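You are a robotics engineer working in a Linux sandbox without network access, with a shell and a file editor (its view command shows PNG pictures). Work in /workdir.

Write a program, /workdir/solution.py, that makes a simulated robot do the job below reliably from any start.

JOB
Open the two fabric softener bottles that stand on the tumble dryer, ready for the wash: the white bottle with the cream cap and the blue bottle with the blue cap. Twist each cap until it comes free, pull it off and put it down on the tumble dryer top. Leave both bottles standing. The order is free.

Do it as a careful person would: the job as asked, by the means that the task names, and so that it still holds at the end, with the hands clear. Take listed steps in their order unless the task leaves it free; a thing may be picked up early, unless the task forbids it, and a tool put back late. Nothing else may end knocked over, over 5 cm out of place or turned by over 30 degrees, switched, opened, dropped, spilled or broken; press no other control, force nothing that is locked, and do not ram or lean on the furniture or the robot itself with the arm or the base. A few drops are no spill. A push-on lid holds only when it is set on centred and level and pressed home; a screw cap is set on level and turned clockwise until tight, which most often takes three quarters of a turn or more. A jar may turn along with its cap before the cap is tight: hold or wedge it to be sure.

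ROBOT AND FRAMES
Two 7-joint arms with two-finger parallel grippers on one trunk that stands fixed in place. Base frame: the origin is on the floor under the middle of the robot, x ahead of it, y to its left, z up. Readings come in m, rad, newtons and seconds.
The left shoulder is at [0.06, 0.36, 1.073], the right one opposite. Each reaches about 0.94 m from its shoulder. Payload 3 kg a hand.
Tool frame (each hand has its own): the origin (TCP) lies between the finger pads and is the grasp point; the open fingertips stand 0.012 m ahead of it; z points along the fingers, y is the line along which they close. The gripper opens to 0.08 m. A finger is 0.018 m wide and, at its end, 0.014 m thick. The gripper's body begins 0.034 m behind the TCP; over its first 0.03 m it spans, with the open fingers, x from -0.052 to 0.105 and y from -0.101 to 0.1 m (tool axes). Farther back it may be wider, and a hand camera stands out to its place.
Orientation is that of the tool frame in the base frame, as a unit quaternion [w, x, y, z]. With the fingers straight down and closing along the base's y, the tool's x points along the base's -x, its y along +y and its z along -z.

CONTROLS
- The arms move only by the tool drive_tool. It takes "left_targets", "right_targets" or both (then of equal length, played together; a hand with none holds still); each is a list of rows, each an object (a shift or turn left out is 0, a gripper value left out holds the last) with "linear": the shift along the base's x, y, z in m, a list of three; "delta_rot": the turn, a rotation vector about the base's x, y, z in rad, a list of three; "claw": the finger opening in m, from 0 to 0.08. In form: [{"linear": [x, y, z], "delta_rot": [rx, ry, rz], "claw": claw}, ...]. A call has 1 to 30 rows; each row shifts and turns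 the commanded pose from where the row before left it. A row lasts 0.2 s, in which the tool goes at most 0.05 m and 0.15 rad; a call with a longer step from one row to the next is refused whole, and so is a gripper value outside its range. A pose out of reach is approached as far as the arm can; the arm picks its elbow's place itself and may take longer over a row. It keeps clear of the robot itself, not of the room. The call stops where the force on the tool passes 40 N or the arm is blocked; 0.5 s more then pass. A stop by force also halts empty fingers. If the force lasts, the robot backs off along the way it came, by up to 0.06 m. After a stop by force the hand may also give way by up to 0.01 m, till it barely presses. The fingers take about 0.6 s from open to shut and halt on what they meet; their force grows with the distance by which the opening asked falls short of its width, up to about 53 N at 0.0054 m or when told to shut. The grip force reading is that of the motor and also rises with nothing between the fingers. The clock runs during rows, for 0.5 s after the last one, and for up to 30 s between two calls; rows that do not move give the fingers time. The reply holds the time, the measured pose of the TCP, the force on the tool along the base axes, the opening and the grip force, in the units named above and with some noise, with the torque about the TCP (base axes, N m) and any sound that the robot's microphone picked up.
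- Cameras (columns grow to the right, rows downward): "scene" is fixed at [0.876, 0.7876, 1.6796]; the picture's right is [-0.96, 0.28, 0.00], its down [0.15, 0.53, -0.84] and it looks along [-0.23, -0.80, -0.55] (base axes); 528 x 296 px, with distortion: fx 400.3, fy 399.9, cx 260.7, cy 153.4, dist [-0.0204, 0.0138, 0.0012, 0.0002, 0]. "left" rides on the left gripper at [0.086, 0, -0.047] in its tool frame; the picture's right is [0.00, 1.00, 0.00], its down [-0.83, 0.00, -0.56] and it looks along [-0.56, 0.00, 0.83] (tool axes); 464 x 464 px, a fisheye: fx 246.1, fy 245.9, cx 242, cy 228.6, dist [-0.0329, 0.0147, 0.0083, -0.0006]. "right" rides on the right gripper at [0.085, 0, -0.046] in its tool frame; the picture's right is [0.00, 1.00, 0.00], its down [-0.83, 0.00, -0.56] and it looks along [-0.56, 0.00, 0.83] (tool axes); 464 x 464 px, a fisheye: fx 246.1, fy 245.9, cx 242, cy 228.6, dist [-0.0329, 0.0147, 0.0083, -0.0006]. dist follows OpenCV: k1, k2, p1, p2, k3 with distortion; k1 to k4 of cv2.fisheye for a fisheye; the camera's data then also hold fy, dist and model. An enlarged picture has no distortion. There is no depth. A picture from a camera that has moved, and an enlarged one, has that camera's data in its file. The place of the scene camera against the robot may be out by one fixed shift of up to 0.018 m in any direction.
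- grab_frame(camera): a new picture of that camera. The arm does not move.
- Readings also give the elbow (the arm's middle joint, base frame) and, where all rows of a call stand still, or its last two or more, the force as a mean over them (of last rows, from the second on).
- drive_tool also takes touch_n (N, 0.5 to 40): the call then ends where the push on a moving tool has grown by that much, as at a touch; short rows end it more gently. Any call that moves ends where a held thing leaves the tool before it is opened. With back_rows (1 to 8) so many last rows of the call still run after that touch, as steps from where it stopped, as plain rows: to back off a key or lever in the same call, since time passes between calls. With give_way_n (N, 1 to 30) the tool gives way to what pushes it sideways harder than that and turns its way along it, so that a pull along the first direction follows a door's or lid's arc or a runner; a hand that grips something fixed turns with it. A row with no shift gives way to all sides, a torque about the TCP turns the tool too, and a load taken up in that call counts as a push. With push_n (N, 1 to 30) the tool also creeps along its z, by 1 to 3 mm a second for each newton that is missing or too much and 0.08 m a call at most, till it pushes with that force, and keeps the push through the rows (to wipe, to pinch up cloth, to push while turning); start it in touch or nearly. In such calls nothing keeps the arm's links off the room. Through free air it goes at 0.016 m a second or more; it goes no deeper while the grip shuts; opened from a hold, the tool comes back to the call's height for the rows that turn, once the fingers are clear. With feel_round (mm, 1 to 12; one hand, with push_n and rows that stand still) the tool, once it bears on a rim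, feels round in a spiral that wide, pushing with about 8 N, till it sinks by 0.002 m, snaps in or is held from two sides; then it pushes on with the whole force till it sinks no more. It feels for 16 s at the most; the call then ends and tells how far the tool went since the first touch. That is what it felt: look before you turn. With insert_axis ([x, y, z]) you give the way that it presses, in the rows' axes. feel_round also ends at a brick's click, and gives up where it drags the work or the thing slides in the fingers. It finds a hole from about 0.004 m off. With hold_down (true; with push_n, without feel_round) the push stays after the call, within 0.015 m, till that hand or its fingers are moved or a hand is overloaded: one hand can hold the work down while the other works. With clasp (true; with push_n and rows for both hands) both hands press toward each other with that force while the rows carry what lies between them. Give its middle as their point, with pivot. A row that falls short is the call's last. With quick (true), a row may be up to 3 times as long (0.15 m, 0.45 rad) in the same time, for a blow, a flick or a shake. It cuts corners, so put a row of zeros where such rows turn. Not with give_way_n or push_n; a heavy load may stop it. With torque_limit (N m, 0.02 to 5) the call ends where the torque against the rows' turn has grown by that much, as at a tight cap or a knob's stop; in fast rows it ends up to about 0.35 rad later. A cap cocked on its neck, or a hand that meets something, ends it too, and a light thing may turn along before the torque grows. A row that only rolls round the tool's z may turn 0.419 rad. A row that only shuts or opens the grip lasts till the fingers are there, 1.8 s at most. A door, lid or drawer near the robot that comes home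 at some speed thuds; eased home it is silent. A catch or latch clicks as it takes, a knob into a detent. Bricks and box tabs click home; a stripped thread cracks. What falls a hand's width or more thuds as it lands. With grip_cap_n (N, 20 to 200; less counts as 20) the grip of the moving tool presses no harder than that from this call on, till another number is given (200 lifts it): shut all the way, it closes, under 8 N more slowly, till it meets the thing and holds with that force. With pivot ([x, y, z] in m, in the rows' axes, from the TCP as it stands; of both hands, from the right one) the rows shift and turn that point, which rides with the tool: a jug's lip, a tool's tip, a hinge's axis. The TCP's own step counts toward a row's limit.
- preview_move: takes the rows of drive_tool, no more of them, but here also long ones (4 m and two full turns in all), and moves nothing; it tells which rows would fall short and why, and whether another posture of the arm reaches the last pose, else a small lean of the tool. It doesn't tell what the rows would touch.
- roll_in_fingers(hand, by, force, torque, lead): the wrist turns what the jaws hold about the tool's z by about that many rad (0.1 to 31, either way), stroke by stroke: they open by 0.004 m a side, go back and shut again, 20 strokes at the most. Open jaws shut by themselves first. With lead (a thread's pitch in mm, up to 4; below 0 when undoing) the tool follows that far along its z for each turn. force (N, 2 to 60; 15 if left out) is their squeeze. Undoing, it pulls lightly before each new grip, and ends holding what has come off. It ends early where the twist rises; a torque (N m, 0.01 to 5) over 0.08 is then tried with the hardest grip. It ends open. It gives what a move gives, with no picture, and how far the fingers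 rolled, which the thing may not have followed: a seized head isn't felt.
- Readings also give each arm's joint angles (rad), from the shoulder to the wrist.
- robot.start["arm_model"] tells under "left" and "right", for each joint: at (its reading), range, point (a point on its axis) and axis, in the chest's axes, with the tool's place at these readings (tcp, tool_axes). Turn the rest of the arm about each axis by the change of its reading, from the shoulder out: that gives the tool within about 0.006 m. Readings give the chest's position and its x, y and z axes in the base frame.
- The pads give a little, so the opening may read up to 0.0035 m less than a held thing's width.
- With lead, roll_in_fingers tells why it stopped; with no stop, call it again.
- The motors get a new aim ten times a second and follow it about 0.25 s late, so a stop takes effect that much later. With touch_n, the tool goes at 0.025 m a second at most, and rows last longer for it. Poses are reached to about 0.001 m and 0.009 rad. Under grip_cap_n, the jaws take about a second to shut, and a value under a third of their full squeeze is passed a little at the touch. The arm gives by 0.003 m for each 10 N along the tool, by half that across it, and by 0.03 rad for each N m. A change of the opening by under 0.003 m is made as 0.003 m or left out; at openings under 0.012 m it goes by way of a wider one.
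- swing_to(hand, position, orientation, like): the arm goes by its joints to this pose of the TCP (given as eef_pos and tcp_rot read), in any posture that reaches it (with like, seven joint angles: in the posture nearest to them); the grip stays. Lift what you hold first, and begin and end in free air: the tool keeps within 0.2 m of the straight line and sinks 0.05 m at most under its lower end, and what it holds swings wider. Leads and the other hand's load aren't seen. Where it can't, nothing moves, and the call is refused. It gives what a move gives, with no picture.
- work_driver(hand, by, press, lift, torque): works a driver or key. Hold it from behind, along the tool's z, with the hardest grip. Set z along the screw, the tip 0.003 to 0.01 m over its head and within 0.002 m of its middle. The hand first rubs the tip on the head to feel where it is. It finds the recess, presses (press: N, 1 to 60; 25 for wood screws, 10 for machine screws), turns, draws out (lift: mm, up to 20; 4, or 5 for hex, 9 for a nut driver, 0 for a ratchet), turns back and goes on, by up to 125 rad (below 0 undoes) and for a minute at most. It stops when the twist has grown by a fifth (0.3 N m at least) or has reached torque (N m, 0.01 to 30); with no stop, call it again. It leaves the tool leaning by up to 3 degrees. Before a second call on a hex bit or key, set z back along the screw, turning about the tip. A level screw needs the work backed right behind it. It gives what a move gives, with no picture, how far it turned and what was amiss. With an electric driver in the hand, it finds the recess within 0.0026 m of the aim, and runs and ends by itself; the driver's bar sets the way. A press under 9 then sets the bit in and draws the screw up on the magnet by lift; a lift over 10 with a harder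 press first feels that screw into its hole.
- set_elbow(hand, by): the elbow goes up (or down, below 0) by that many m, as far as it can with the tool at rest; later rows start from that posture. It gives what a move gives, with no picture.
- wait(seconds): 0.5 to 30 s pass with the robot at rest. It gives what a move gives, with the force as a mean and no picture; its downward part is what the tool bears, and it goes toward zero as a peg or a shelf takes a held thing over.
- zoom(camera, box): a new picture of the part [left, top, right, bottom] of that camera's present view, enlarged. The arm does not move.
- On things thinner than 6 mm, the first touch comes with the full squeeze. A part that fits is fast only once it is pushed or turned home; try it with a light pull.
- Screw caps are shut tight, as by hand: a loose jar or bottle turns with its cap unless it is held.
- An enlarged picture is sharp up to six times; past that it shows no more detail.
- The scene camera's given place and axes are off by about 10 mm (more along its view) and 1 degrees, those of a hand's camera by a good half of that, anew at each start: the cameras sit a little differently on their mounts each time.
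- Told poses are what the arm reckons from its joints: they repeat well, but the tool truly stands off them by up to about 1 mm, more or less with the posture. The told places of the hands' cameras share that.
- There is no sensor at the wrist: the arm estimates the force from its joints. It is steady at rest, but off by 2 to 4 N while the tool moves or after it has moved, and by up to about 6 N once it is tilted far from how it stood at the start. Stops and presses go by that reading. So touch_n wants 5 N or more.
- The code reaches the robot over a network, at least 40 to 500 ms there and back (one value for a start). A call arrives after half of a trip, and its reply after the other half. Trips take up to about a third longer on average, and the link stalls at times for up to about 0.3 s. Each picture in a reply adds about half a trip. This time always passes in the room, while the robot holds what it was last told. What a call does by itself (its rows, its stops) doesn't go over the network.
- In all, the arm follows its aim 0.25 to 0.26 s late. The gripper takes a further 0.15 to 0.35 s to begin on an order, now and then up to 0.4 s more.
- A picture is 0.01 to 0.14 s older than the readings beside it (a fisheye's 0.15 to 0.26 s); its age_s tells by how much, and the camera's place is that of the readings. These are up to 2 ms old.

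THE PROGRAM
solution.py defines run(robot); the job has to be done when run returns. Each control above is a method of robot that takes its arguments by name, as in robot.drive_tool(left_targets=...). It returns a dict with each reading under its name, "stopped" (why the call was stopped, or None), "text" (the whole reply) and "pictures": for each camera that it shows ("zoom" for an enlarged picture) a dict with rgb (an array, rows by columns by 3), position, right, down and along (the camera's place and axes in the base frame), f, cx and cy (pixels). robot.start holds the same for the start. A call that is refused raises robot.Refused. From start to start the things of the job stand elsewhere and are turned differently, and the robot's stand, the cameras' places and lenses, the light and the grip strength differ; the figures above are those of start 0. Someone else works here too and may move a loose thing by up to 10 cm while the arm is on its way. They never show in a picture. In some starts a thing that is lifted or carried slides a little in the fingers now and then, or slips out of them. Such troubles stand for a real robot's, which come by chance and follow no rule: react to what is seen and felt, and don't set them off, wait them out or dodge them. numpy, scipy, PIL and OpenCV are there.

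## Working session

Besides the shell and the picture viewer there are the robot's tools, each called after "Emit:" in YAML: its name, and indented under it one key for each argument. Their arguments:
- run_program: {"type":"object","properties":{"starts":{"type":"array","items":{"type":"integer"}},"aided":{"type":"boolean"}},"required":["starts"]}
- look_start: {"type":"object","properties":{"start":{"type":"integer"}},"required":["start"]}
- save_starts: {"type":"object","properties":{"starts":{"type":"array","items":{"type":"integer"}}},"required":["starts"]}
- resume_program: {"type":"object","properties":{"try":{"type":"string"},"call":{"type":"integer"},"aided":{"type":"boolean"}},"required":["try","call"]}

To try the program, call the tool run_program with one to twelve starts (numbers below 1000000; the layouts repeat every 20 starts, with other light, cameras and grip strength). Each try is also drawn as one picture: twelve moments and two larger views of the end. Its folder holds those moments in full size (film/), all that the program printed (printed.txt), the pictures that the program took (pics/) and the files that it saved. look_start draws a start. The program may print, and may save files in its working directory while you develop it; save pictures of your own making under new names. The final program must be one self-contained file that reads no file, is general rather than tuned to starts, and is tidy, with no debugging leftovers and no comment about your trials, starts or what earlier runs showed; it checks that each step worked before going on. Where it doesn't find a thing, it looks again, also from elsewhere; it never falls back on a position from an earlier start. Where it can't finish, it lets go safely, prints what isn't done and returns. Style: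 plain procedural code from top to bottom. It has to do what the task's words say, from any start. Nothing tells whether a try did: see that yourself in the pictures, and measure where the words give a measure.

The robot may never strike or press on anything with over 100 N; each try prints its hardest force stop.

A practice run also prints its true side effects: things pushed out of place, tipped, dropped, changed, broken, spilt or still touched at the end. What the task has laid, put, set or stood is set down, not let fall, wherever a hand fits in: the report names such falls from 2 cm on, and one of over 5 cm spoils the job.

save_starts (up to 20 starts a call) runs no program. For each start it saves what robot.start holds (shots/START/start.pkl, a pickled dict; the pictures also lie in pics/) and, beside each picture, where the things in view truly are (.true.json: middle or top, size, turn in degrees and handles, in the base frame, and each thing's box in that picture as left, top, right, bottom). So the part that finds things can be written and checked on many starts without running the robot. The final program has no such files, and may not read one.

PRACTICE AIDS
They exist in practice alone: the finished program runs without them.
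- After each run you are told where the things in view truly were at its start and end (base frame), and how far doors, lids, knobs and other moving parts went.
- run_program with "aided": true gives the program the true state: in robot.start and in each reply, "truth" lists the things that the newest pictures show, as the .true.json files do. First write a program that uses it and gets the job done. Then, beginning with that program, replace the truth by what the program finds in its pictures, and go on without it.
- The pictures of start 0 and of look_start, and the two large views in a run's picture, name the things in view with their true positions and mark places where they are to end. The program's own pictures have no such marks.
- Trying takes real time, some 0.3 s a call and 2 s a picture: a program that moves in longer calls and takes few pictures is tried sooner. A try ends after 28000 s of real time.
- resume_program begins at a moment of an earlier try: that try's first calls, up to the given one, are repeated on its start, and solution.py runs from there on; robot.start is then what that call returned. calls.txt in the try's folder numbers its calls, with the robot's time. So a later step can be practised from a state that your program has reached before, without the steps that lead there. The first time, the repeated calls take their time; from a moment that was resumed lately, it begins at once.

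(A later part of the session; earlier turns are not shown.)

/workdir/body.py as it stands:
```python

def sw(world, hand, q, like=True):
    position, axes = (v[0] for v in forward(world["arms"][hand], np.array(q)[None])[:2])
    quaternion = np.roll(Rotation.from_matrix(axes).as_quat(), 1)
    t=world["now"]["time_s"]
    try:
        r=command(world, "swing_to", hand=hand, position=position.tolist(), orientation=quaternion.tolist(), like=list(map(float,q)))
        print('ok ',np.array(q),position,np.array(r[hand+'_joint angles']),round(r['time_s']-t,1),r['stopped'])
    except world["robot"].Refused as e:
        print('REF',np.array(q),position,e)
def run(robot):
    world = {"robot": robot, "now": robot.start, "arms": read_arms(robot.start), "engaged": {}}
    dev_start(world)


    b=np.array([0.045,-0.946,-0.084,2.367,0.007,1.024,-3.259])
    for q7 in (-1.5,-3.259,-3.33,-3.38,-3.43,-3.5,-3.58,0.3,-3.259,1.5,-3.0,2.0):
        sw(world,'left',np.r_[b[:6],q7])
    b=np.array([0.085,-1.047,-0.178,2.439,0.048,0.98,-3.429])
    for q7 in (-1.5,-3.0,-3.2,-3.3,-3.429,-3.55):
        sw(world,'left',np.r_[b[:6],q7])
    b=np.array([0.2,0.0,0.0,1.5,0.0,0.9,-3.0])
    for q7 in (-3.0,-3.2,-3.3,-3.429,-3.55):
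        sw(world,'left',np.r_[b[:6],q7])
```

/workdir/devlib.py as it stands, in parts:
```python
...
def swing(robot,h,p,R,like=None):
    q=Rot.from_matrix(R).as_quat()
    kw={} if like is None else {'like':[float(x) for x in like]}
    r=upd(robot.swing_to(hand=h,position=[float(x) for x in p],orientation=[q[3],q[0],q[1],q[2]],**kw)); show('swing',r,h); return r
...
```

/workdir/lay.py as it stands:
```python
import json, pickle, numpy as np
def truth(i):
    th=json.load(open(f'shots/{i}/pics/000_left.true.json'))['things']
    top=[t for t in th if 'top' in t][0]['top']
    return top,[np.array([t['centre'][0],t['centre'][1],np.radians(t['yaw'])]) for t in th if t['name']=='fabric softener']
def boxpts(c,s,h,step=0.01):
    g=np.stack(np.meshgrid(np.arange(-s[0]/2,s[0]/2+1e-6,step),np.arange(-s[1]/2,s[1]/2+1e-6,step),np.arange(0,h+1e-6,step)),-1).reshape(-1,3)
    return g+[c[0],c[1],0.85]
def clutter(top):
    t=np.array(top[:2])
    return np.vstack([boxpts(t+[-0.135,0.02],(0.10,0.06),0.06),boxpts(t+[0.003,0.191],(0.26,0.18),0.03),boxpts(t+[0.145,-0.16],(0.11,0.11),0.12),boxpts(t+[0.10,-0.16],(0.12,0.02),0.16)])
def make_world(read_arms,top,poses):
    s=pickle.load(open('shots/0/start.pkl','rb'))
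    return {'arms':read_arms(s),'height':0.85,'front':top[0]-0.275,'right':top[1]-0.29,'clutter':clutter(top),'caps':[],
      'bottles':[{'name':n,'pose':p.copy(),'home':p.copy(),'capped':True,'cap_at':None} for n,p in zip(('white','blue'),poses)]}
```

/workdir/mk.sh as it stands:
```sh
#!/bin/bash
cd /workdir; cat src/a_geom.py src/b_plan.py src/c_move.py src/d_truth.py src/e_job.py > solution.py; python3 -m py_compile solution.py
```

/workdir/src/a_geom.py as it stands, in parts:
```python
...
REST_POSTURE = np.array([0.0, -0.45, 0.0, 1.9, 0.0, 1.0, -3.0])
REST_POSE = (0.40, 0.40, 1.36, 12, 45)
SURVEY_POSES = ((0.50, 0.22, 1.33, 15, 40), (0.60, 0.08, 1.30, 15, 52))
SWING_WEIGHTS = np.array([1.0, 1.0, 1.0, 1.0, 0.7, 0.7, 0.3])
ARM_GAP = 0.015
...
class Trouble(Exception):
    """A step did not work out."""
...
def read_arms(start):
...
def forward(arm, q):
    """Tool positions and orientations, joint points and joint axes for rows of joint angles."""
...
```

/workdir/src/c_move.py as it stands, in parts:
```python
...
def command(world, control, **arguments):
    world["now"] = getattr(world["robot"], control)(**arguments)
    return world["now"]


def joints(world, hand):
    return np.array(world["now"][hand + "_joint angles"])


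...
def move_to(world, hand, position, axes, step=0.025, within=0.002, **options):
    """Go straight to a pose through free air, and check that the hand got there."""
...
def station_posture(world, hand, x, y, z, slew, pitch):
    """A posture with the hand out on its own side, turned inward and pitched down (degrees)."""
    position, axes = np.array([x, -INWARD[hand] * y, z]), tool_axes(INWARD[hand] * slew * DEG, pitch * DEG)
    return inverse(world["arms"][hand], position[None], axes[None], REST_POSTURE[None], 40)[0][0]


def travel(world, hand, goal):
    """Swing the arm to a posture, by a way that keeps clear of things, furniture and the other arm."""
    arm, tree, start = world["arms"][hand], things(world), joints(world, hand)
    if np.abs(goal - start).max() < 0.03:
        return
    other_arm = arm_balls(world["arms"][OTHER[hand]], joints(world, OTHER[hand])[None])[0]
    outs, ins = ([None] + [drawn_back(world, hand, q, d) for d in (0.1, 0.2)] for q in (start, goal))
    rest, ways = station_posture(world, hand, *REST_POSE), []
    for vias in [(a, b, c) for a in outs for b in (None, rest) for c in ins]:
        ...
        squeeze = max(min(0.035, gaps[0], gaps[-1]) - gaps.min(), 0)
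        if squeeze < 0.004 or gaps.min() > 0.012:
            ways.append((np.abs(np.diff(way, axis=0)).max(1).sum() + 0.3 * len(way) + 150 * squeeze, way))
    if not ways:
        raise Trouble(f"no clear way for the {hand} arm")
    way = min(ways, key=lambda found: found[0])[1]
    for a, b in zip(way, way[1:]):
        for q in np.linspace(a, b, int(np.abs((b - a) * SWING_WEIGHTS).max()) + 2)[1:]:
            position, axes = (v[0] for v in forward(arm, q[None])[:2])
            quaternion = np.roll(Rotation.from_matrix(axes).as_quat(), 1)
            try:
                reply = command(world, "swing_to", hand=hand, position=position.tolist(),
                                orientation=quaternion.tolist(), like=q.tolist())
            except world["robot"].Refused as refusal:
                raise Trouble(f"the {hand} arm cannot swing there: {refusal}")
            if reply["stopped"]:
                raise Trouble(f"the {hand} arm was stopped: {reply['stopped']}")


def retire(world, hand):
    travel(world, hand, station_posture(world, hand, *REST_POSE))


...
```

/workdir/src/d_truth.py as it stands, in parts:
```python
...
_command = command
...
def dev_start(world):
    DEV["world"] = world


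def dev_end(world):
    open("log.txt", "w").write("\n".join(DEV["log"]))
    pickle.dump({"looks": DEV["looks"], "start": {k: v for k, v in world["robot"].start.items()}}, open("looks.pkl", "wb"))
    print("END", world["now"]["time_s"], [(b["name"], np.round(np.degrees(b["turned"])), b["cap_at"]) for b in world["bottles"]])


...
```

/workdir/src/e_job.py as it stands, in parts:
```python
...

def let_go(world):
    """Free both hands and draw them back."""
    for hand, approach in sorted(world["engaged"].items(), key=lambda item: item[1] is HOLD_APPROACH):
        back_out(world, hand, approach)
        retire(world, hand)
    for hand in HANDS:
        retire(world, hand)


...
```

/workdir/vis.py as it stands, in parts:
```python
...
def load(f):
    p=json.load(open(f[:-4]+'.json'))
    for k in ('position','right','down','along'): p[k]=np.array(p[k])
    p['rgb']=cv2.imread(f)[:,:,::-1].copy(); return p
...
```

View /workdir/runs/009_start0/film.png

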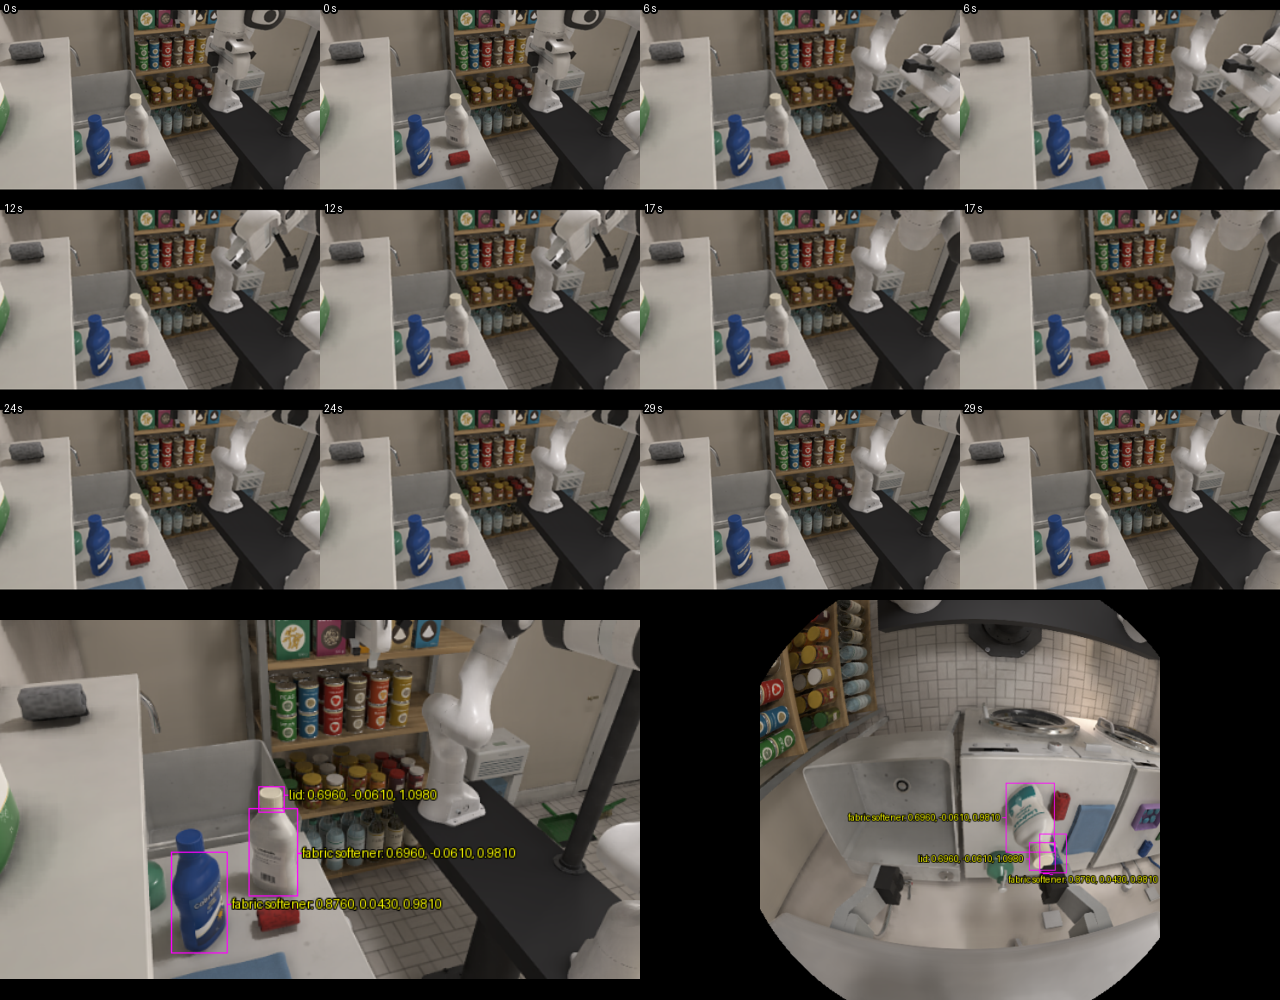

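```bash
cd /workdir && python3 - <<'EOF'
s=open('body.py').read()
s=s[:s.index("def sw(")]+'''
def run(robot):
    world = {"robot": robot, "now": robot.start, "arms": read_arms(robot.start), "engaged": {}}
    dev_start(world)
    rng=np.random.default_rng(0); out=[]; hand='left'
    for k in range(160):
        q=station_posture(world,hand,rng.uniform(0.34,0.62),rng.uniform(0.15,0.5),rng.uniform(1.25,1.42),rng.uniform(-20,15),rng.uniform(35,80))
        position, axes = (v[0] for v in forward(world["arms"][hand], np.array(q)[None])[:2])
        quaternion = np.roll(Rotation.from_matrix(axes).as_quat(), 1)
        q0=joints(world,hand); t=world['now']['time_s']
        try:
            r=_command(world, "swing_to", hand=hand, position=position.tolist(), orientation=quaternion.tolist(), like=list(map(float,q)))
            out.append((q0,q,joints(world,hand),r['time_s']-t))
        except world["robot"].Refused as e:
            out.append((q0,q,None,0))
    pickle.dump(out,open('sw.pkl','wb'))
    print(sum(o[2] is None for o in out))
'''
open('body.py','w').write(s)
EOF
cat src/a_geom.py src/b_plan.py src/c_move.py src/d_truth.py body.py > solution.py
```

```text
(no output)
```

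Emit:
run_program:
  starts: [0]
  aided: true

```text
start 0: the program ran to its end; ended at 275 s after 160 calls; force stops 0; side effects: none; picture: runs/011_start0/film.png
truly, at the start (base frame, m): fabric softener middle [0.696, -0.061, 0.981], turned -43.0 degrees; tumble dryer top top [0.855, 0.05, 0.85], turned -90.0 degrees; fabric softener middle [0.876, 0.043, 0.981], turned -132.0 degrees; lid middle [0.696, -0.061, 1.098], turned -43.0 degrees
truly, at the end (base frame, m): fabric softener middle [0.696, -0.061, 0.981], turned -43.0 degrees; tumble dryer top top [0.855, 0.05, 0.85], turned -90.0 degrees; fabric softener middle [0.876, 0.043, 0.981], turned -132.0 degrees; lid middle [0.696, -0.061, 1.098], turned -43.0 degrees
10
```

```bash
cd /workdir && cat > t7.py <<'EOF'
exec(open('src/a_geom.py').read()+open('src/b_plan.py').read())
import lay,pickle
np.set_printoptions(precision=2,suppress=True,linewidth=200)
w=lay.make_world(read_arms,*lay.truth(0)); arm=w['arms']['left']
o=pickle.load(open('runs/011_start0/sw.pkl','rb'))
for q0,q,r,t in o:
    if r is None:
        p,_,pts,_=forward(arm,np.linspace(q0,q,11)); print(q0,q,p[0],p[-1],p[:,2].min().round(3),pts[-1,3])
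print(np.array([np.abs(r-q).max() for q0,q,r,t in o if r is not None]))
EOF
python3 t7.py
```

```text
[-0.04 -0.41  0.31  1.87 -0.28  1.09 -2.48] [-0.03 -1.12  0.18  2.47 -0.12  0.91 -2.78] [0.56 0.23 1.4 ] [0.38 0.31 1.39] 1.385 [-0.19  0.34  1.28]
[-0.07 -0.35 -0.03  1.93 -0.07  1.05 -3.01] [ 0.01 -1.01 -0.09  2.24 -0.03  1.43 -3.24] [0.59 0.43 1.34] [0.34 0.4  1.37] 1.345 [-0.16  0.37  1.31]
[ 0.05 -0.39  0.22  2.1  -0.14  0.6  -2.84] [-0.04 -0.91 -0.03  2.28 -0.08  1.   -3.05] [0.6  0.2  1.35] [0.43 0.4  1.4 ] 1.35 [-0.14  0.35  1.33]
[-0.07 -0.56  0.09  2.32 -0.24  0.51 -2.77] [ 0.12 -1.4  -0.12  2.81  0.05  0.87 -3.36] [0.57 0.36 1.33] [0.34 0.35 1.28] 1.282 [-0.23  0.41  1.21]
[ 0.06 -0.54 -0.01  1.78 -0.04  1.61 -3.  ] [-0.1  -1.15 -0.12  2.44 -0.13  0.89 -3.13] [0.45 0.35 1.42] [0.36 0.46 1.41] 1.41 [-0.19  0.34  1.28]
[-0.12 -0.7  -0.09  2.53 -0.19  0.46 -2.97] [ 0.11 -1.37 -0.04  2.86  0.02  0.71 -3.22] [0.52 0.46 1.28] [0.36 0.34 1.28] 1.278 [-0.23  0.39  1.22]
[ 0.09 -0.13  0.01  1.44 -0.02  1.62 -3.02] [ 0.11 -0.58 -0.3   2.08  0.14  0.81 -3.55] [0.58 0.31 1.39] [0.54 0.47 1.41] 1.39 [-0.04  0.4   1.38]
[ 0.09 -0.13  0.01  1.44 -0.02  1.62 -3.02] [-0.02 -1.23  0.03  2.71 -0.08  0.85 -3.  ] [0.58 0.31 1.39] [0.37 0.37 1.3 ] 1.296 [-0.21  0.35  1.26]
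[-0.06 -0.62 -0.19  2.11 -0.12  1.29 -3.12] [-0.08 -1.07  0.12  2.54 -0.15  0.76 -2.83] [0.46 0.5  1.32] [0.42 0.35 1.36] 1.32 [-0.18  0.33  1.3 ]
[ 0.2  -0.37 -0.32  2.21  0.18  0.57 -3.57] [ 0.07 -1.03 -0.2   2.41  0.05  0.91 -3.43] [0.62 0.44 1.27] [0.41 0.42 1.38] 1.271 [-0.17  0.39  1.31]
[0.05 0.03 0.03 0.02 0.03 0.02 0.01 0.04 0.02 0.01 0.06 0.06 0.03 0.04 0.05 0.05 0.01 0.1  0.06 0.01 0.03 0.07 0.07 0.01 0.05 0.04 0.05 0.02 0.01 0.62 0.04 0.01 0.01 0.   0.02 0.03 0.01 0.04 0.04
 0.06 0.04 0.04 0.04 0.05 0.01 0.04 0.   0.01 0.04 0.06 0.04 0.01 0.07 0.02 0.02 0.01 0.02 0.03 0.02 0.01 0.01 0.01 0.07 0.05 0.04 0.01 0.01 0.   0.02 0.05 0.06 0.06 0.01 0.03 0.01 0.05 0.03 0.03
 0.16 0.03 0.06 0.04 0.02 0.01 0.03 0.04 0.01 0.01 0.09 0.04 0.49 0.04 0.05 0.04 0.02 0.05 0.02 0.04 0.04 0.05 0.04 0.05 0.03 0.05 0.07 0.01 0.05 0.04 0.06 0.04 0.04 0.02 0.07 0.01 0.   0.03 0.05
 0.05 0.04 0.05 0.04 0.04 0.05 0.02 0.02 0.   0.01 0.01 0.03 0.02 0.05 0.05 0.03 0.05 0.04 0.03 0.05 0.02 0.03 0.05 0.03 0.03 0.05 0.05 0.05 0.03 0.   0.05 0.03 0.02]
```

```bash
cd /workdir && python3 - <<'EOF'
s=open('src/c_move.py').read()
old=s[s.index("            position, axes = (v[0] for v in forward(arm, q[None])[:2])\n            quaternion"):s.index("def retire(")]
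s=s.replace(old,"            swing(world, hand, q)\n\n\n")
s=s.replace('def travel(world','''def swing(world, hand, q):
    """Go by the joints to a posture not far off; if the robot finds no such way, go straight."""
    position, axes = (v[0] for v in forward(world["arms"][hand], q[None])[:2])
    quaternion = np.roll(Rotation.from_matrix(axes).as_quat(), 1)
    try:
        stopped = command(world, "swing_to", hand=hand, position=position.tolist(),
                          orientation=quaternion.tolist(), like=q.tolist())["stopped"]
    except world["robot"].Refused:
        return move_to(world, hand, position, axes, within=0.01)
    if stopped:
        raise Trouble(f"the {hand} arm was stopped: {stopped}")


def travel(world''')
open('src/c_move.py','w').write(s)
s=open('src/a_geom.py').read()
s=s.replace("REST_POSE = (0.40, 0.40, 1.36, 12, 45)","REST_POSE = (0.46, 0.44, 1.33, 0, 57)").replace("0.7, 0.7, 0.3])","0.7, 0.7, 0.45])")
open('src/a_geom.py','w').write(s)
s=open('src/e_job.py').read()
s=s.replace("    dev_start(world)\n","    dev_start(world)\n    try:\n        main(world)\n    finally:\n        dev_end(world)\n\n\ndef main(world):\n").replace("    let_go(world)\n    dev_end(world)\n","    let_go(world)\n")
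open('src/e_job.py','w').write(s)
EOF
./mk.sh; cat > t6.py <<'EOF'
exec(open('src/a_geom.py').read()+open('src/b_plan.py').read()+open('src/c_move.py').read())
import lay
np.set_printoptions(precision=3,suppress=True)
w=lay.make_world(read_arms,*lay.truth(0))
for p in (REST_POSE,)+SURVEY_POSES: print(station_posture(w,'left',*p))
EOF
python3 t6.py
```

```text
[-0.018 -0.77  -0.149  2.289 -0.023  1.048 -3.29 ]
[ 0.191 -0.719  0.099  2.42   0.073  0.566 -3.151]
[ 0.126 -0.205  0.346  1.942 -0.103  0.745 -2.862]
```

Emit:
run_program:
  starts: [0]
  aided: true

```text
start 0: the program ran to its end; ended at 544 s after 325 calls; force stops 0; side effects: none; picture: runs/012_start0/film.png
truly, at the start (base frame, m): fabric softener middle [0.696, -0.061, 0.981], turned -43.0 degrees; tumble dryer top top [0.855, 0.05, 0.85], turned -90.0 degrees; fabric softener middle [0.876, 0.043, 0.981], turned -132.0 degrees; lid middle [0.696, -0.061, 1.098], turned -43.0 degrees
truly, at the end (base frame, m): fabric softener middle [0.695, -0.059, 0.981], turned -14.0 degrees; tumble dryer top top [0.855, 0.05, 0.85], turned -90.0 degrees; fabric softener middle [0.849, 0.052, 0.981], turned -1.0 degrees; penne box middle [0.428, -0.872, 1.235], turned -180.0 degrees
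truly, parts that move: soap jar pump slides from 0 (shut) to 13 (open) mm: -0 at the start, -0 to -0 on the way, -0 at the end; tumble dryer program dial turns from 0 (shut) to 315 (open) degrees: -0 at the start, -0 to -0 on the way, -0 at the end
STEP loosen_one blue 24.8
STEP loosen_one white 204.9
STEP open_one blue 313.9
STEP open_one white 465.8
END 544.3 [('white', np.float64(325.0), array([ 0.655, -0.19 ])), ('blue', np.float64(406.0), array([0.655, 0.235]))]
```

```bash
cd /workdir && grep -v '^[0-9.]*   ' runs/012_start0/log.txt | cut -c1-290
```

```text
36.6 LOOK blue left [0.8071, 0.0565, 1.1996] F [-1.2, -1.6, 0.7] T [0.04, 0.09, 0.14] w 0.08 q [0.45, 0.5, -0.07, 1.25, -0.13, 0.79, -2.87] off [0. 0.] 0 [0.876, 0.043, 0.981] -132.0 0 [0.876, 0.043, 1.098] -132.0
38.1 LOOK blue left [0.8451, 0.0501, 1.1458] F [-1.4, -2.9, 1.0] T [0.27, -0.12, 0.44] w 0.08 q [0.43, 0.68, -0.05, 1.11, -0.12, 0.75, -2.88] off [0. 0.] 0 [0.876, 0.043, 0.981] -132.0 0 [0.876, 0.043, 1.098] -132.0
44.0 lift left [0.8769, 0.0428, 1.1063] F [-1.1, -1.7, -9.9] T [0.05, -0.23, 0.29] w 0.0493 q [0.4, 0.87, -0.03, 0.87, -0.11, 0.81, -2.9] 1.5 -9.9
64.3 down left [0.6743, -0.2004, 1.0998] F [-0.3, -0.7, -2.3] T [0.31, -0.05, 0.19] w 0.0493 q [0.26, 0.78, 0.66, 1.2, -0.17, 0.76, -3.64] -2.3
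68.1 LOOK blue left [0.6529, -0.1333, 1.1984] F [0.5, -1.6, 2.0] T [0.32, 0.23, 0.2] w 0.08 q [-0.02, 0.56, 0.89, 1.36, -0.15, 0.86, -3.65] off [1.7 2.4] -1 [0.676, -0.198, 0.981] 167.0 0 [0.676, -0.198, 1.098] 167.0
75.7 LOOK blue left [0.5849, -0.1772, 1.2003] F [-0.8, -4.3, -1.1] T [-0.14, -0.25, 0.85] w 0.08 q [0.86, 0.26, 0.04, 1.77, -2.09, 0.8, -0.9] off [0. 0.] 0 [0.676, -0.198, 0.981] 167.0 0 [0.676, -0.198, 1.098] 167.0
78.8 LOOK blue left [0.5856, -0.1771, 0.9725] F [-1.6, -6.1, 0.2] T [-0.09, -0.36, 1.14] w 0.08 q [0.89, 0.6, 0.04, 1.84, -2.32, 1.07, -0.52] off [0. 0.] 0 [0.676, -0.198, 0.981] 167.0 0 [0.676, -0.198, 1.098] 167.0
83.7 held left [0.6485, -0.1917, 0.9716] F [-1.1, -5.0, -0.5] T [-0.13, -0.4, 1.03] w 0.0598 q [0.84, 0.74, 0.03, 1.6, -2.33, 0.95, -0.56]
86.7 LOOK blue right [0.66, -0.1813, 1.1995] F [1.2, -0.5, 0.2] T [0.24, -0.04, -0.02] w 0.08 q [0.33, 0.14, 0.02, 1.59, -0.22, 1.32, -1.96] off [-1.  0.] 0 [0.675, -0.198, 0.982] 167.0 0 [0.675, -0.198, 1.098] 167.0
87.9 LOOK blue right [0.6656, -0.1893, 1.1541] F [1.4, 1.0, 0.7] T [0.06, 0.06, 0.0] w 0.08 q [0.32, 0.15, 0.02, 1.69, -0.22, 1.21, -1.95] off [0. 0.] 0 [0.675, -0.198, 0.981] 167.0 0 [0.675, -0.198, 1.098] 167.0
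93.6 twist right [0.6755, -0.1978, 1.1001] F [1.8, 3.2, -0.3] T [-0.17, 0.1, -0.81] w 0.0493 q [0.29, 0.18, 0.02, 1.8, -0.22, 1.04, -2.06] holder 0.6099999999999999 [-2.6, -7.5, 0.0]
95.2 twist right [0.6758, -0.1978, 1.1003] F [1.6, 2.5, 0.9] T [-0.19, 0.02, -0.17] w 0.0493 q [0.26, 0.16, 0.04, 1.84, -0.19, 0.97, -2.34] holder 0.16999999999999993 [-1.8, -6.6, -0.1]
98.2 twist right [0.6758, -0.1977, 1.1005] F [2.0, 2.1, 0.6] T [-0.14, 0.16, -0.11] w 0.0493 q [0.18, 0.13, 0.09, 1.89, -0.04, 0.89, -3.02] holder -0.040000000000000036 [0.3, -5.6, -0.7]
110.0 LOOK blue left [0.5839, -0.1774, 1.1991] F [-0.7, -5.8, -2.1] T [-0.28, -0.6, 1.11] w 0.0797 q [0.85, 0.27, 0.06, 1.78, -2.09, 0.81, -0.89] off [0. 0.] 0 [0.675, -0.198, 0.981] 167.0 0 [0.675, -0.198, 1.099] -139.0
121.2 LOOK blue right [0.6618, -0.1798, 1.2001] F [0.8, 0.7, 0.6] T [0.0, -0.16, -0.19] w 0.08 q [0.35, 0.17, 0.01, 1.54, -0.23, 1.38, -1.78] off [0. 0.] 0 [0.675, -0.198, 0.981] 167.0 0 [0.675, -0.198, 1.099] -139.0
122.5 LOOK blue right [0.6678, -0.1874, 1.1534] F [0.5, 1.3, 0.0] T [-0.06, -0.09, 0.12] w 0.08 q [0.33, 0.18, 0.0, 1.65, -0.23, 1.26, -1.78] off [0. 0.] 0 [0.675, -0.198, 0.981] 167.0 0 [0.675, -0.198, 1.099] -139.0
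128.4 lift right [0.6747, -0.1981, 1.1106] F [0.2, 1.3, -8.8] T [-0.12, 0.02, -0.12] w 0.0493 q [0.31, 0.2, 0.0, 1.72, -0.24, 1.16, -1.77] 0.7 -8.8
136.8 down right [0.7547, -0.1521, 1.1005] F [1.4, 0.7, -6.3] T [-0.09, 0.04, 0.11] w 0.0493 q [0.29, 0.45, 0.04, 1.42, -0.18, 1.11, -2.38] -6.3
140.2 LOOK blue right [0.7326, -0.1443, 1.2003] F [0.8, 0.4, 0.3] T [0.11, 0.06, -0.03] w 0.08 q [0.3, 0.39, 0.06, 1.26, -0.18, 1.33, -2.39] off [ 0.3 -0.9] 1 [0.755, -0.153, 0.981] -158.0 0 [0.755, -0.153, 1.099] -103.0
142.4 LOOK blue right [0.7325, -0.1484, 1.2002] F [1.3, 0.5, 0.6] T [0.21, 0.03, -0.02] w 0.08 q [0.35, 0.36, -0.01, 1.3, -0.13, 1.29, -2.54] off [0. 0.] 0 [0.755, -0.153, 0.981] -158.0 0 [0.755, -0.153, 1.099] -103.0
143.8 LOOK blue right [0.7433, -0.1498, 1.1535] F [1.7, 1.1, 0.3] T [-0.1, 0.12, -0.01] w 0.08 q [0.33, 0.39, -0.0, 1.39, -0.12, 1.18, -2.55] off [0. 0.] 0 [0.755, -0.153, 0.981] -158.0 0 [0.755, -0.153, 1.099] -103.0
150.3 lift right [0.7544, -0.1522, 1.1102] F [0.9, 1.9, -9.3] T [-0.08, 0.17, -0.06] w 0.0499 q [0.32, 0.43, -0.0, 1.43, -0.14, 1.09, -2.54] 0.4 -9.3
155.4 down right [0.7949, -0.1258, 1.1005] F [1.7, -0.1, -6.1] T [0.0, 0.09, 0.04] w 0.0499 q [0.26, 0.6, 0.08, 1.2, -0.11, 1.12, -2.89] -6.1
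159.6 LOOK blue right [0.7713, -0.1275, 1.201] F [2.2, 1.4, -0.7] T [-0.18, 0.19, -0.05] w 0.0797 q [0.27, 0.53, 0.1, 1.05, -0.11, 1.34, -2.9] off [ 1.1 -1.2] 0 [0.796, -0.127, 0.981] -138.0 0 [0.796, -0.127, 1.099] -83.0
162.6 LOOK blue right [0.7292, -0.1485, 1.1999] F [2.8, 1.5, -0.4] T [0.0, 0.31, -0.01] w 0.0797 q [0.23, 0.13, 0.08, 1.8, -0.02, 0.6, -3.14] off [0. 0.] 0 [0.796, -0.127, 0.981] -138.0 0 [0.796, -0.127, 1.099] -83.0
164.1 LOOK blue right [0.7658, -0.1363, 1.1458] F [1.9, 1.2, 0.6] T [-0.05, 0.13, -0.14] w 0.0797 q [0.29, 0.28, 0.02, 1.73, -0.01, 0.52, -3.14] off [0. 0.] 0 [0.796, -0.127, 0.981] -138.0 0 [0.796, -0.127, 1.099] -83.0
169.9 lift right [0.7974, -0.1267, 1.1059] F [2.5, 0.6, -9.6] T [-0.02, 0.12, -0.17] w 0.0486 q [0.28, 0.42, 0.03, 1.63, -0.03, 0.49, -3.12] 0.3 -9.6
172.1 slid right [0.8077, -0.0983, 1.11] F [2.8, 0.6, 0.2] T [-0.08, 0.24, 0.06] w 0.0515 q [0.28, 0.48, 0.06, 1.53, -0.02, 0.52, -3.15] 0.2
172.1 down right [0.8077, -0.0983, 1.11] F [2.8, 0.6, 0.2] T [-0.08, 0.24, 0.06] w 0.0515 q [0.28, 0.48, 0.06, 1.53, -0.02, 0.52, -3.15] 0.2
175.8 LOOK blue right [0.748, -0.1205, 1.1995] F [2.7, 1.6, 0.4] T [-0.17, 0.19, -0.17] w 0.08 q [0.25, 0.21, 0.09, 1.69, -0.0, 0.63, -3.16] off [ 3.3 -1.7] 0 [0.811, -0.1, 0.981] -135.0 0 [0.811, -0.1, 1.099] -81.0
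182.9 LOOK blue left [0.7511, -0.0633, 1.2001] F [-0.7, -2.5, 1.4] T [0.15, -0.11, 0.28] w 0.0797 q [0.5, 0.51, 0.06, 1.24, -0.04, 0.78, -3.12] off [0. 0.] 0 [0.811, -0.1, 0.981] -135.0 0 [0.811, -0.1, 1.099] -81.0
184.6 LOOK blue left [0.7833, -0.0837, 1.1457] F [-1.4, -3.4, 1.7] T [0.51, -0.26, 0.51] w 0.0797 q [0.51, 0.69, 0.07, 1.09, -0.06, 0.75, -3.12] off [0. 0.] 0 [0.811, -0.1, 0.981] -135.0 0 [0.811, -0.1, 1.099] -81.0
191.0 lift left [0.8125, -0.1006, 1.1063] F [-1.0, -2.2, -9.4] T [0.14, -0.34, 0.33] w 0.0486 q [0.52, 0.9, 0.07, 0.83, -0.08, 0.8, -3.11] 0.9 -9.4
201.0 down left [0.8478, 0.052, 1.0998] F [0.2, -1.1, -4.1] T [0.12, -0.11, 0.36] w 0.0486 q [0.3, 0.7, 0.09, 1.2, 0.04, 0.64, -3.3] -4.1
204.9 LOOK blue left [0.7845, 0.0846, 1.2008] F [0.2, -2.2, -0.1] T [0.09, -0.12, 0.32] w 0.0797 q [0.25, 0.38, 0.12, 1.45, 0.05, 0.71, -3.31] off [0.2 0. ] -2 [0.848, 0.052, 0.981] -134.0 0 [0.848, 0.052, 1.099] -79.0
215.5 LOOK white left [0.6766, -0.0482, 1.2009] F [-0.8, -0.8, 1.6] T [0.16, 0.02, 0.11] w 0.0797 q [0.56, 0.49, 0.04, 1.12, -0.02, 1.31, -3.14] off [0. 0.] 0 [0.696, -0.061, 0.981] -43.0 0 [0.696, -0.061, 1.098] -43.0
216.8 LOOK white left [0.6868, -0.0537, 1.1526] F [-1.6, -0.6, 2.7] T [0.08, -0.04, 0.19] w 0.0797 q [0.55, 0.51, 0.04, 1.21, -0.02, 1.19, -3.13] off [0. 0.] 0 [0.696, -0.061, 0.981] -43.0 0 [0.696, -0.061, 1.098] -43.0
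222.6 lift left [0.6959, -0.0616, 1.1083] F [-2.2, -0.5, -8.1] T [0.05, -0.31, 0.25] w 0.0496 q [0.55, 0.56, 0.06, 1.23, -0.03, 1.12, -3.13] 2.9 -8.1
225.6 slid left [0.6829, -0.0486, 1.1141] F [-1.3, -1.5, 3.0] T [0.03, -0.06, 0.05] w 0.0531 q [0.65, 0.5, -0.07, 1.32, -0.06, 1.11, -2.65] 3.0
225.6 down left [0.6829, -0.0486, 1.1141] F [-1.3, -1.5, 3.0] T [0.03, -0.06, 0.05] w 0.0531 q [0.65, 0.5, -0.07, 1.32, -0.06, 1.11, -2.65] 3.0
228.9 LOOK white left [0.6626, -0.0453, 1.1995] F [-0.9, -0.9, 0.7] T [0.03, -0.2, 0.1] w 0.08 q [0.66, 0.44, -0.06, 1.19, -0.08, 1.3, -2.65] off [-0.9 -8.4] -1 [0.682, -0.057, 0.981] -18.0 0 [0.682, -0.057, 1.098] -18.0
231.5 LOOK white left [0.6633, -0.044, 1.1999] F [-1.2, -1.5, 0.5] T [0.33, -0.16, 0.03] w 0.08 q [0.56, 0.43, 0.04, 1.21, -0.02, 1.28, -3.13] off [0. 0.] 0 [0.682, -0.057, 0.981] -18.0 0 [0.682, -0.057, 1.098] -18.0
232.8 LOOK white left [0.6717, -0.0502, 1.1542] F [-1.5, -0.9, 2.7] T [0.18, -0.31, 0.17] w 0.08 q [0.56, 0.44, 0.04, 1.31, -0.02, 1.16, -3.13] off [0. 0.] 0 [0.682, -0.057, 0.981] -18.0 0 [0.682, -0.057, 1.098] -18.0
238.8 lift left [0.6816, -0.057, 1.1098] F [-1.5, -1.0, -7.4] T [0.02, -0.26, 0.14] w 0.0496 q [0.55, 0.5, 0.05, 1.33, -0.03, 1.09, -3.13] 3.2 -7.4
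242.1 down left [0.6759, -0.0415, 1.0994] F [-0.1, -1.1, -4.8] T [0.0, -0.09, 0.25] w 0.0496 q [0.63, 0.46, -0.04, 1.42, -0.04, 1.04, -2.88] -4.8
245.7 LOOK white left [0.6537, -0.0333, 1.1999] F [-2.3, -2.0, 1.8] T [0.31, -0.29, 0.15] w 0.0797 q [0.62, 0.37, -0.02, 1.3, -0.05, 1.25, -2.87] off [ 1.1 -0.5] 0 [0.677, -0.042, 0.981] -3.0 0 [0.677, -0.042, 1.098] -3.0
251.0 LOOK white left [0.5845, -0.0373, 1.2005] F [-0.3, -3.9, -1.4] T [-0.24, -0.36, 0.83] w 0.0797 q [0.78, 0.0, 0.01, 2.11, -2.09, 0.88, -0.83] off [0. 0.] 0 [0.677, -0.042, 0.981] -3.0 0 [0.677, -0.042, 1.098] -3.0
254.1 LOOK white left [0.5844, -0.0375, 0.9732] F [-0.7, -5.5, -0.5] T [-0.19, -0.09, 0.95] w 0.0797 q [0.75, 0.4, 0.09, 2.18, -2.29, 1.2, -0.44] off [0. 0.] 0 [0.677, -0.042, 0.981] -3.0 0 [0.677, -0.042, 1.098] -3.0
259.9 held left [0.6494, -0.0404, 0.9722] F [-2.0, -5.3, -1.0] T [-0.08, -0.4, 1.16] w 0.0602 q [0.69, 0.51, 0.05, 2.0, -2.36, 1.11, -0.45]
264.4 LOOK white right [0.6571, -0.0293, 1.2013] F [0.6, 0.8, -1.2] T [-0.03, -0.22, -0.17] w 0.08 q [0.59, 0.35, -0.04, 1.3, -0.19, 1.4, -1.99] off [-1. -1.] 0 [0.676, -0.043, 0.981] -3.0 0 [0.676, -0.043, 1.098] -3.0
266.4 LOOK white right [0.6657, -0.0361, 1.1521] F [0.7, 0.2, 0.0] T [-0.02, -0.08, -0.06] w 0.08 q [0.57, 0.35, -0.04, 1.43, -0.2, 1.27, -1.98] off [0. 0.] 1 [0.676, -0.043, 0.981] -2.0 0 [0.676, -0.043, 1.098] -2.0
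272.1 twist right [0.6757, -0.0429, 1.1004] F [2.1, 4.3, 0.5] T [-0.11, -0.03, -1.03] w 0.0493 q [0.54, 0.36, -0.02, 1.54, -0.2, 1.12, -2.08] holder 0.9899999999999999 [-1.7, -8.6, -1.3]
273.7 twist right [0.6759, -0.043, 1.1006] F [2.7, 3.3, -0.2] T [-0.01, 0.02, -0.42] w 0.0493 q [0.49, 0.34, 0.02, 1.59, -0.18, 1.05, -2.36] holder 0.46999999999999986 [-1.5, -8.9, -2.2]
276.7 twist right [0.6762, -0.0427, 1.1009] F [2.5, 3.2, 3.7] T [0.0, 0.04, -0.29] w 0.0493 q [0.37, 0.31, 0.13, 1.65, -0.08, 0.96, -3.0] holder 0.12 [-0.8, -9.1, -2.0]
287.9 LOOK white left [0.5842, -0.0374, 1.1999] F [-1.0, -5.6, -1.9] T [0.0, -0.42, 1.02] w 0.08 q [0.7, 0.0, 0.09, 2.12, -2.1, 0.89, -0.83] off [0. 0.] 0 [0.676, -0.043, 0.981] -2.0 0 [0.676, -0.043, 1.099] 52.0
297.3 LOOK white right [0.656, -0.0544, 1.2001] F [0.9, 1.1, 0.0] T [-0.18, -0.11, -0.25] w 0.08 q [0.44, 0.2, 0.04, 1.54, -0.01, 1.17, -3.13] off [0. 0.] 0 [0.676, -0.043, 0.981] -2.0 0 [0.676, -0.043, 1.099] 52.0
298.7 LOOK white right [0.6644, -0.0483, 1.1533] F [2.1, 0.9, 0.2] T [-0.19, 0.09, 0.05] w 0.08 q [0.44, 0.24, 0.04, 1.6, -0.01, 1.08, -3.14] off [0. 0.] 0 [0.676, -0.043, 0.981] -2.0 0 [0.676, -0.043, 1.099] 52.0
304.4 lift right [0.6765, -0.0428, 1.11] F [1.3, 1.1, -9.3] T [-0.08, -0.03, -0.2] w 0.0486 q [0.43, 0.3, 0.05, 1.63, -0.02, 0.98, -3.13] -0.4 -9.3
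310.4 down right [0.6963, -0.0603, 1.0999] F [0.7, 0.5, -6.2] T [0.1, -0.03, 0.14] w 0.0486 q [0.52, 0.37, -0.05, 1.54, -0.14, 1.06, -2.37] -6.2
313.9 LOOK white right [0.6732, -0.0558, 1.1998] F [1.2, 0.5, 0.0] T [-0.06, 0.01, -0.21] w 0.0797 q [0.52, 0.3, -0.03, 1.4, -0.15, 1.28, -2.37] off [-0.3  1.3] 0 [0.696, -0.059, 0.981] -43.0 0 [0.696, -0.059, 1.099] 11.0
322.5 LOOK blue left [0.7821, 0.0776, 1.1995] F [-0.7, -3.1, 0.7] T [0.23, 0.01, 0.45] w 0.08 q [0.32, 0.37, 0.06, 1.46, -0.03, 0.7, -3.13] off [0. 0.] 0 [0.848, 0.052, 0.981] -134.0 0 [0.848, 0.052, 1.099] -79.0
323.9 LOOK blue left [0.8184, 0.064, 1.1459] F [-1.4, -1.6, 1.0] T [0.2, -0.14, 0.2] w 0.08 q [0.32, 0.54, 0.06, 1.34, -0.05, 0.65, -3.12] off [0. 0.] 0 [0.848, 0.052, 0.981] -134.0 0 [0.848, 0.052, 1.099] -79.0
337.1 stroke left [0.8479, 0.0506, 1.0992] F [-0.7, -2.5, 2.3] T [0.36, -0.03, 0.06] w 0.0493 q [0.59, 0.79, -0.27, 1.02, -0.24, 0.87, -2.34] 90.17024915440777
338.6 test left [0.8483, 0.0505, 1.1037] F [-0.3, -2.0, -10.3] T [0.32, -0.1, 0.13] w 0.0493 q [0.58, 0.8, -0.27, 1.0, -0.24, 0.89, -2.35] -9.4
349.1 stroke left [0.8476, 0.0525, 1.0998] F [-1.3, -2.0, 2.3] T [0.27, -0.15, 0.15] w 0.0486 q [0.57, 0.79, -0.24, 1.02, -0.27, 0.88, -2.33] 125.18084962215634
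350.6 test left [0.8484, 0.053, 1.1027] F [-1.9, -1.7, -8.7] T [0.35, -0.15, 0.21] w 0.0486 q [0.56, 0.79, -0.24, 1.0, -0.26, 0.9, -2.34] -7.799999999999999
361.0 stroke left [0.8481, 0.0523, 1.0991] F [-1.7, -0.1, 3.1] T [0.24, -0.21, 0.08] w 0.049 q [0.55, 0.78, -0.21, 1.02, -0.29, 0.88, -2.33] 160.56518574533237
362.5 test left [0.8487, 0.0525, 1.1033] F [-1.2, -1.9, -8.9] T [0.3, -0.24, 0.18] w 0.049 q [0.55, 0.79, -0.2, 1.0, -0.28, 0.89, -2.33] -8.0
372.6 stroke left [0.8478, 0.0516, 1.0986] F [-1.7, -2.5, 2.7] T [-0.13, -0.24, 0.32] w 0.0486 q [0.53, 0.78, -0.18, 1.02, -0.3, 0.88, -2.32] 195.52295364360432
374.1 test left [0.8487, 0.0524, 1.1031] F [-1.6, -2.9, -8.7] T [0.09, -0.19, 0.17] w 0.0486 q [0.53, 0.79, -0.18, 0.99, -0.3, 0.91, -2.33] -7.799999999999999
384.4 stroke left [0.8472, 0.0517, 1.0991] F [-1.5, -2.7, 2.4] T [-0.12, -0.03, 0.41] w 0.049 q [0.51, 0.78, -0.15, 1.02, -0.32, 0.88, -2.31] 230.34812513476703
385.9 test left [0.8487, 0.0524, 1.1033] F [-1.2, -2.2, -9.0] T [0.33, -0.21, 0.37] w 0.049 q [0.52, 0.78, -0.15, 1.0, -0.32, 0.9, -2.32] -8.1
396.3 stroke left [0.8475, 0.052, 1.0993] F [-1.6, -2.1, 2.7] T [-0.02, -0.03, 0.25] w 0.0493 q [0.51, 0.78, -0.13, 1.03, -0.35, 0.88, -2.29] 265.4484126828846
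397.8 test left [0.8492, 0.0519, 1.1026] F [-2.2, -2.7, -9.3] T [0.17, -0.36, 0.46] w 0.0493 q [0.51, 0.78, -0.13, 1.0, -0.35, 0.9, -2.3] -8.4
408.1 stroke left [0.8471, 0.0519, 1.0992] F [-2.3, -1.3, 3.5] T [-0.06, -0.15, 0.3] w 0.0486 q [0.49, 0.78, -0.11, 1.02, -0.37, 0.89, -2.29] 300.5067191257542
410.6 test left [0.8485, 0.0527, 1.1091] F [-1.4, -1.2, 2.9] T [0.25, -0.35, 0.5] w 0.049 q [0.49, 0.78, -0.11, 0.99, -0.37, 0.91, -2.3] 3.8
412.1 test2 left [0.8495, 0.0521, 1.1112] F [-1.5, -2.5, -9.6] T [0.31, -0.24, 0.5] w 0.049 q [0.49, 0.79, -0.11, 0.97, -0.37, 0.93, -2.31] -8.7
422.1 stroke left [0.847, 0.0511, 1.0996] F [-1.1, -0.5, 2.7] T [-0.1, -0.03, 0.35] w 0.0493 q [0.48, 0.78, -0.09, 1.02, -0.39, 0.89, -2.28] 335.4596776844399
423.6 test left [0.8495, 0.0518, 1.1028] F [-1.6, -2.4, -9.9] T [0.29, -0.12, 0.26] w 0.0493 q [0.48, 0.79, -0.08, 0.99, -0.39, 0.91, -2.3] -9.0
433.6 stroke left [0.847, 0.0511, 1.0983] F [-1.7, -2.0, 2.1] T [0.14, -0.08, 0.18] w 0.0496 q [0.48, 0.78, -0.07, 1.03, -0.41, 0.88, -2.27] 370.26772486192846
435.2 test left [0.8483, 0.0518, 1.1026] F [-0.5, -2.6, -8.9] T [0.33, -0.11, 0.18] w 0.0496 q [0.47, 0.78, -0.07, 1.0, -0.4, 0.91, -2.28] -8.0
445.4 stroke left [0.8479, 0.0518, 1.1] F [-0.5, -1.7, 3.4] T [0.15, 0.04, 0.16] w 0.0486 q [0.46, 0.78, -0.05, 1.01, -0.42, 0.9, -2.28] 405.659007866717
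446.9 test left [0.8479, 0.0521, 1.1061] F [-1.9, -1.6, -1.9] T [0.17, -0.41, 0.21] w 0.0486 q [0.46, 0.78, -0.05, 1.0, -0.42, 0.91, -2.28] -0.9999999999999999
448.5 test2 left [0.8477, 0.0521, 1.1146] F [-1.4, -2.4, -0.8] T [0.22, -0.28, 0.28] w 0.0486 q [0.46, 0.78, -0.05, 0.98, -0.41, 0.93, -2.29] 0.09999999999999998
460.1 capdown left [0.6556, 0.2351, 0.872] F [-1.8, -2.5, 0.9] T [0.21, -0.02, 0.4] w 0.0486 q [0.5, 0.46, -0.42, 2.14, -1.45, -0.0, -1.38]
462.8 CAP left [0.6541, 0.2344, 0.9197] F [-1.0, -3.4, -0.5] T [0.23, -0.14, 0.5] w 0.0794 q [0.42, 0.31, -0.31, 2.23, -1.2, 0.08, -1.66] [{'name': 'lid', 'centre': [0.657, 0.235, 0.868], 'size': [0.05, 0.05, 0.036], 'yaw': -95.0, 'tilt': 0, 'foot_top_z': [0.85, 0.886]}, {'name': 'lid', 'c
473.3 LOOK white right [0.6818, -0.0409, 1.2005] F [-0.2, 0.4, 0.3] T [0.04, 0.04, 0.02] w 0.0797 q [0.58, 0.5, -0.06, 1.05, -0.2, 1.57, -1.66] off [0. 0.] 0 [0.696, -0.059, 0.981] -43.0 0 [0.696, -0.059, 1.099] 11.0
475.3 LOOK white right [0.6899, -0.0485, 1.1527] F [0.2, 0.6, -0.1] T [-0.26, -0.11, 0.03] w 0.0797 q [0.56, 0.47, -0.05, 1.22, -0.2, 1.43, -1.65] off [0. 0.] 0 [0.696, -0.059, 0.981] -43.0 0 [0.696, -0.059, 1.099] 11.0
493.0 stroke right [0.6951, -0.0581, 1.1013] F [1.7, 0.5, 5.1] T [-0.05, 0.08, -0.04] w 0.0496 q [0.23, 0.35, 0.24, 1.59, -0.05, 0.99, -3.29] 144.80293236405615
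494.6 test right [0.6958, -0.0588, 1.1048] F [0.6, 0.7, -9.4] T [-0.13, 0.02, -0.13] w 0.0496 q [0.23, 0.35, 0.24, 1.58, -0.05, 1.0, -3.29] -9.200000000000001
507.3 stroke right [0.695, -0.0583, 1.1027] F [-1.5, 1.5, 4.4] T [-0.05, 0.12, 0.05] w 0.0486 q [0.18, 0.36, 0.3, 1.58, -0.07, 1.0, -3.28] 234.3752447184934
508.9 test right [0.6958, -0.0591, 1.1055] F [1.1, 0.9, -8.8] T [-0.01, 0.12, -0.03] w 0.0486 q [0.18, 0.36, 0.3, 1.57, -0.07, 1.01, -3.28] -8.600000000000001
521.4 stroke right [0.6952, -0.0581, 1.101] F [1.1, 1.1, 2.8] T [-0.06, 0.09, -0.02] w 0.0496 q [0.14, 0.36, 0.34, 1.59, -0.09, 0.99, -3.27] 324.6219546192024
523.0 test right [0.6953, -0.0584, 1.1078] F [0.4, 0.5, -1.6] T [0.03, 0.13, -0.07] w 0.0496 q [0.14, 0.36, 0.34, 1.58, -0.09, 1.01, -3.27] -1.4000000000000001
524.5 test2 right [0.6951, -0.0585, 1.1155] F [0.6, 0.1, -0.9] T [0.11, 0.02, -0.12] w 0.0496 q [0.14, 0.35, 0.34, 1.56, -0.09, 1.03, -3.27] -0.7
534.8 capdown right [0.6553, -0.1903, 0.8679] F [1.0, 0.9, 1.1] T [-0.06, -0.03, -0.01] w 0.0496 q [0.1, 0.44, 0.16, 2.13, -0.18, 0.36, -3.01]
537.5 CAP right [0.6548, -0.1898, 0.9202] F [0.9, 1.1, -0.3] T [0.07, 0.01, -0.09] w 0.0797 q [0.07, 0.33, 0.21, 2.13, -0.14, 0.47, -3.04] [{'name': 'lid', 'centre': [0.655, -0.191, 0.868], 'size': [0.05, 0.05, 0.036], 'yaw': -99.0, 'tilt': 0, 'foot_top_z': [0.85, 0.886]}, {'name': 'lid', 
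```

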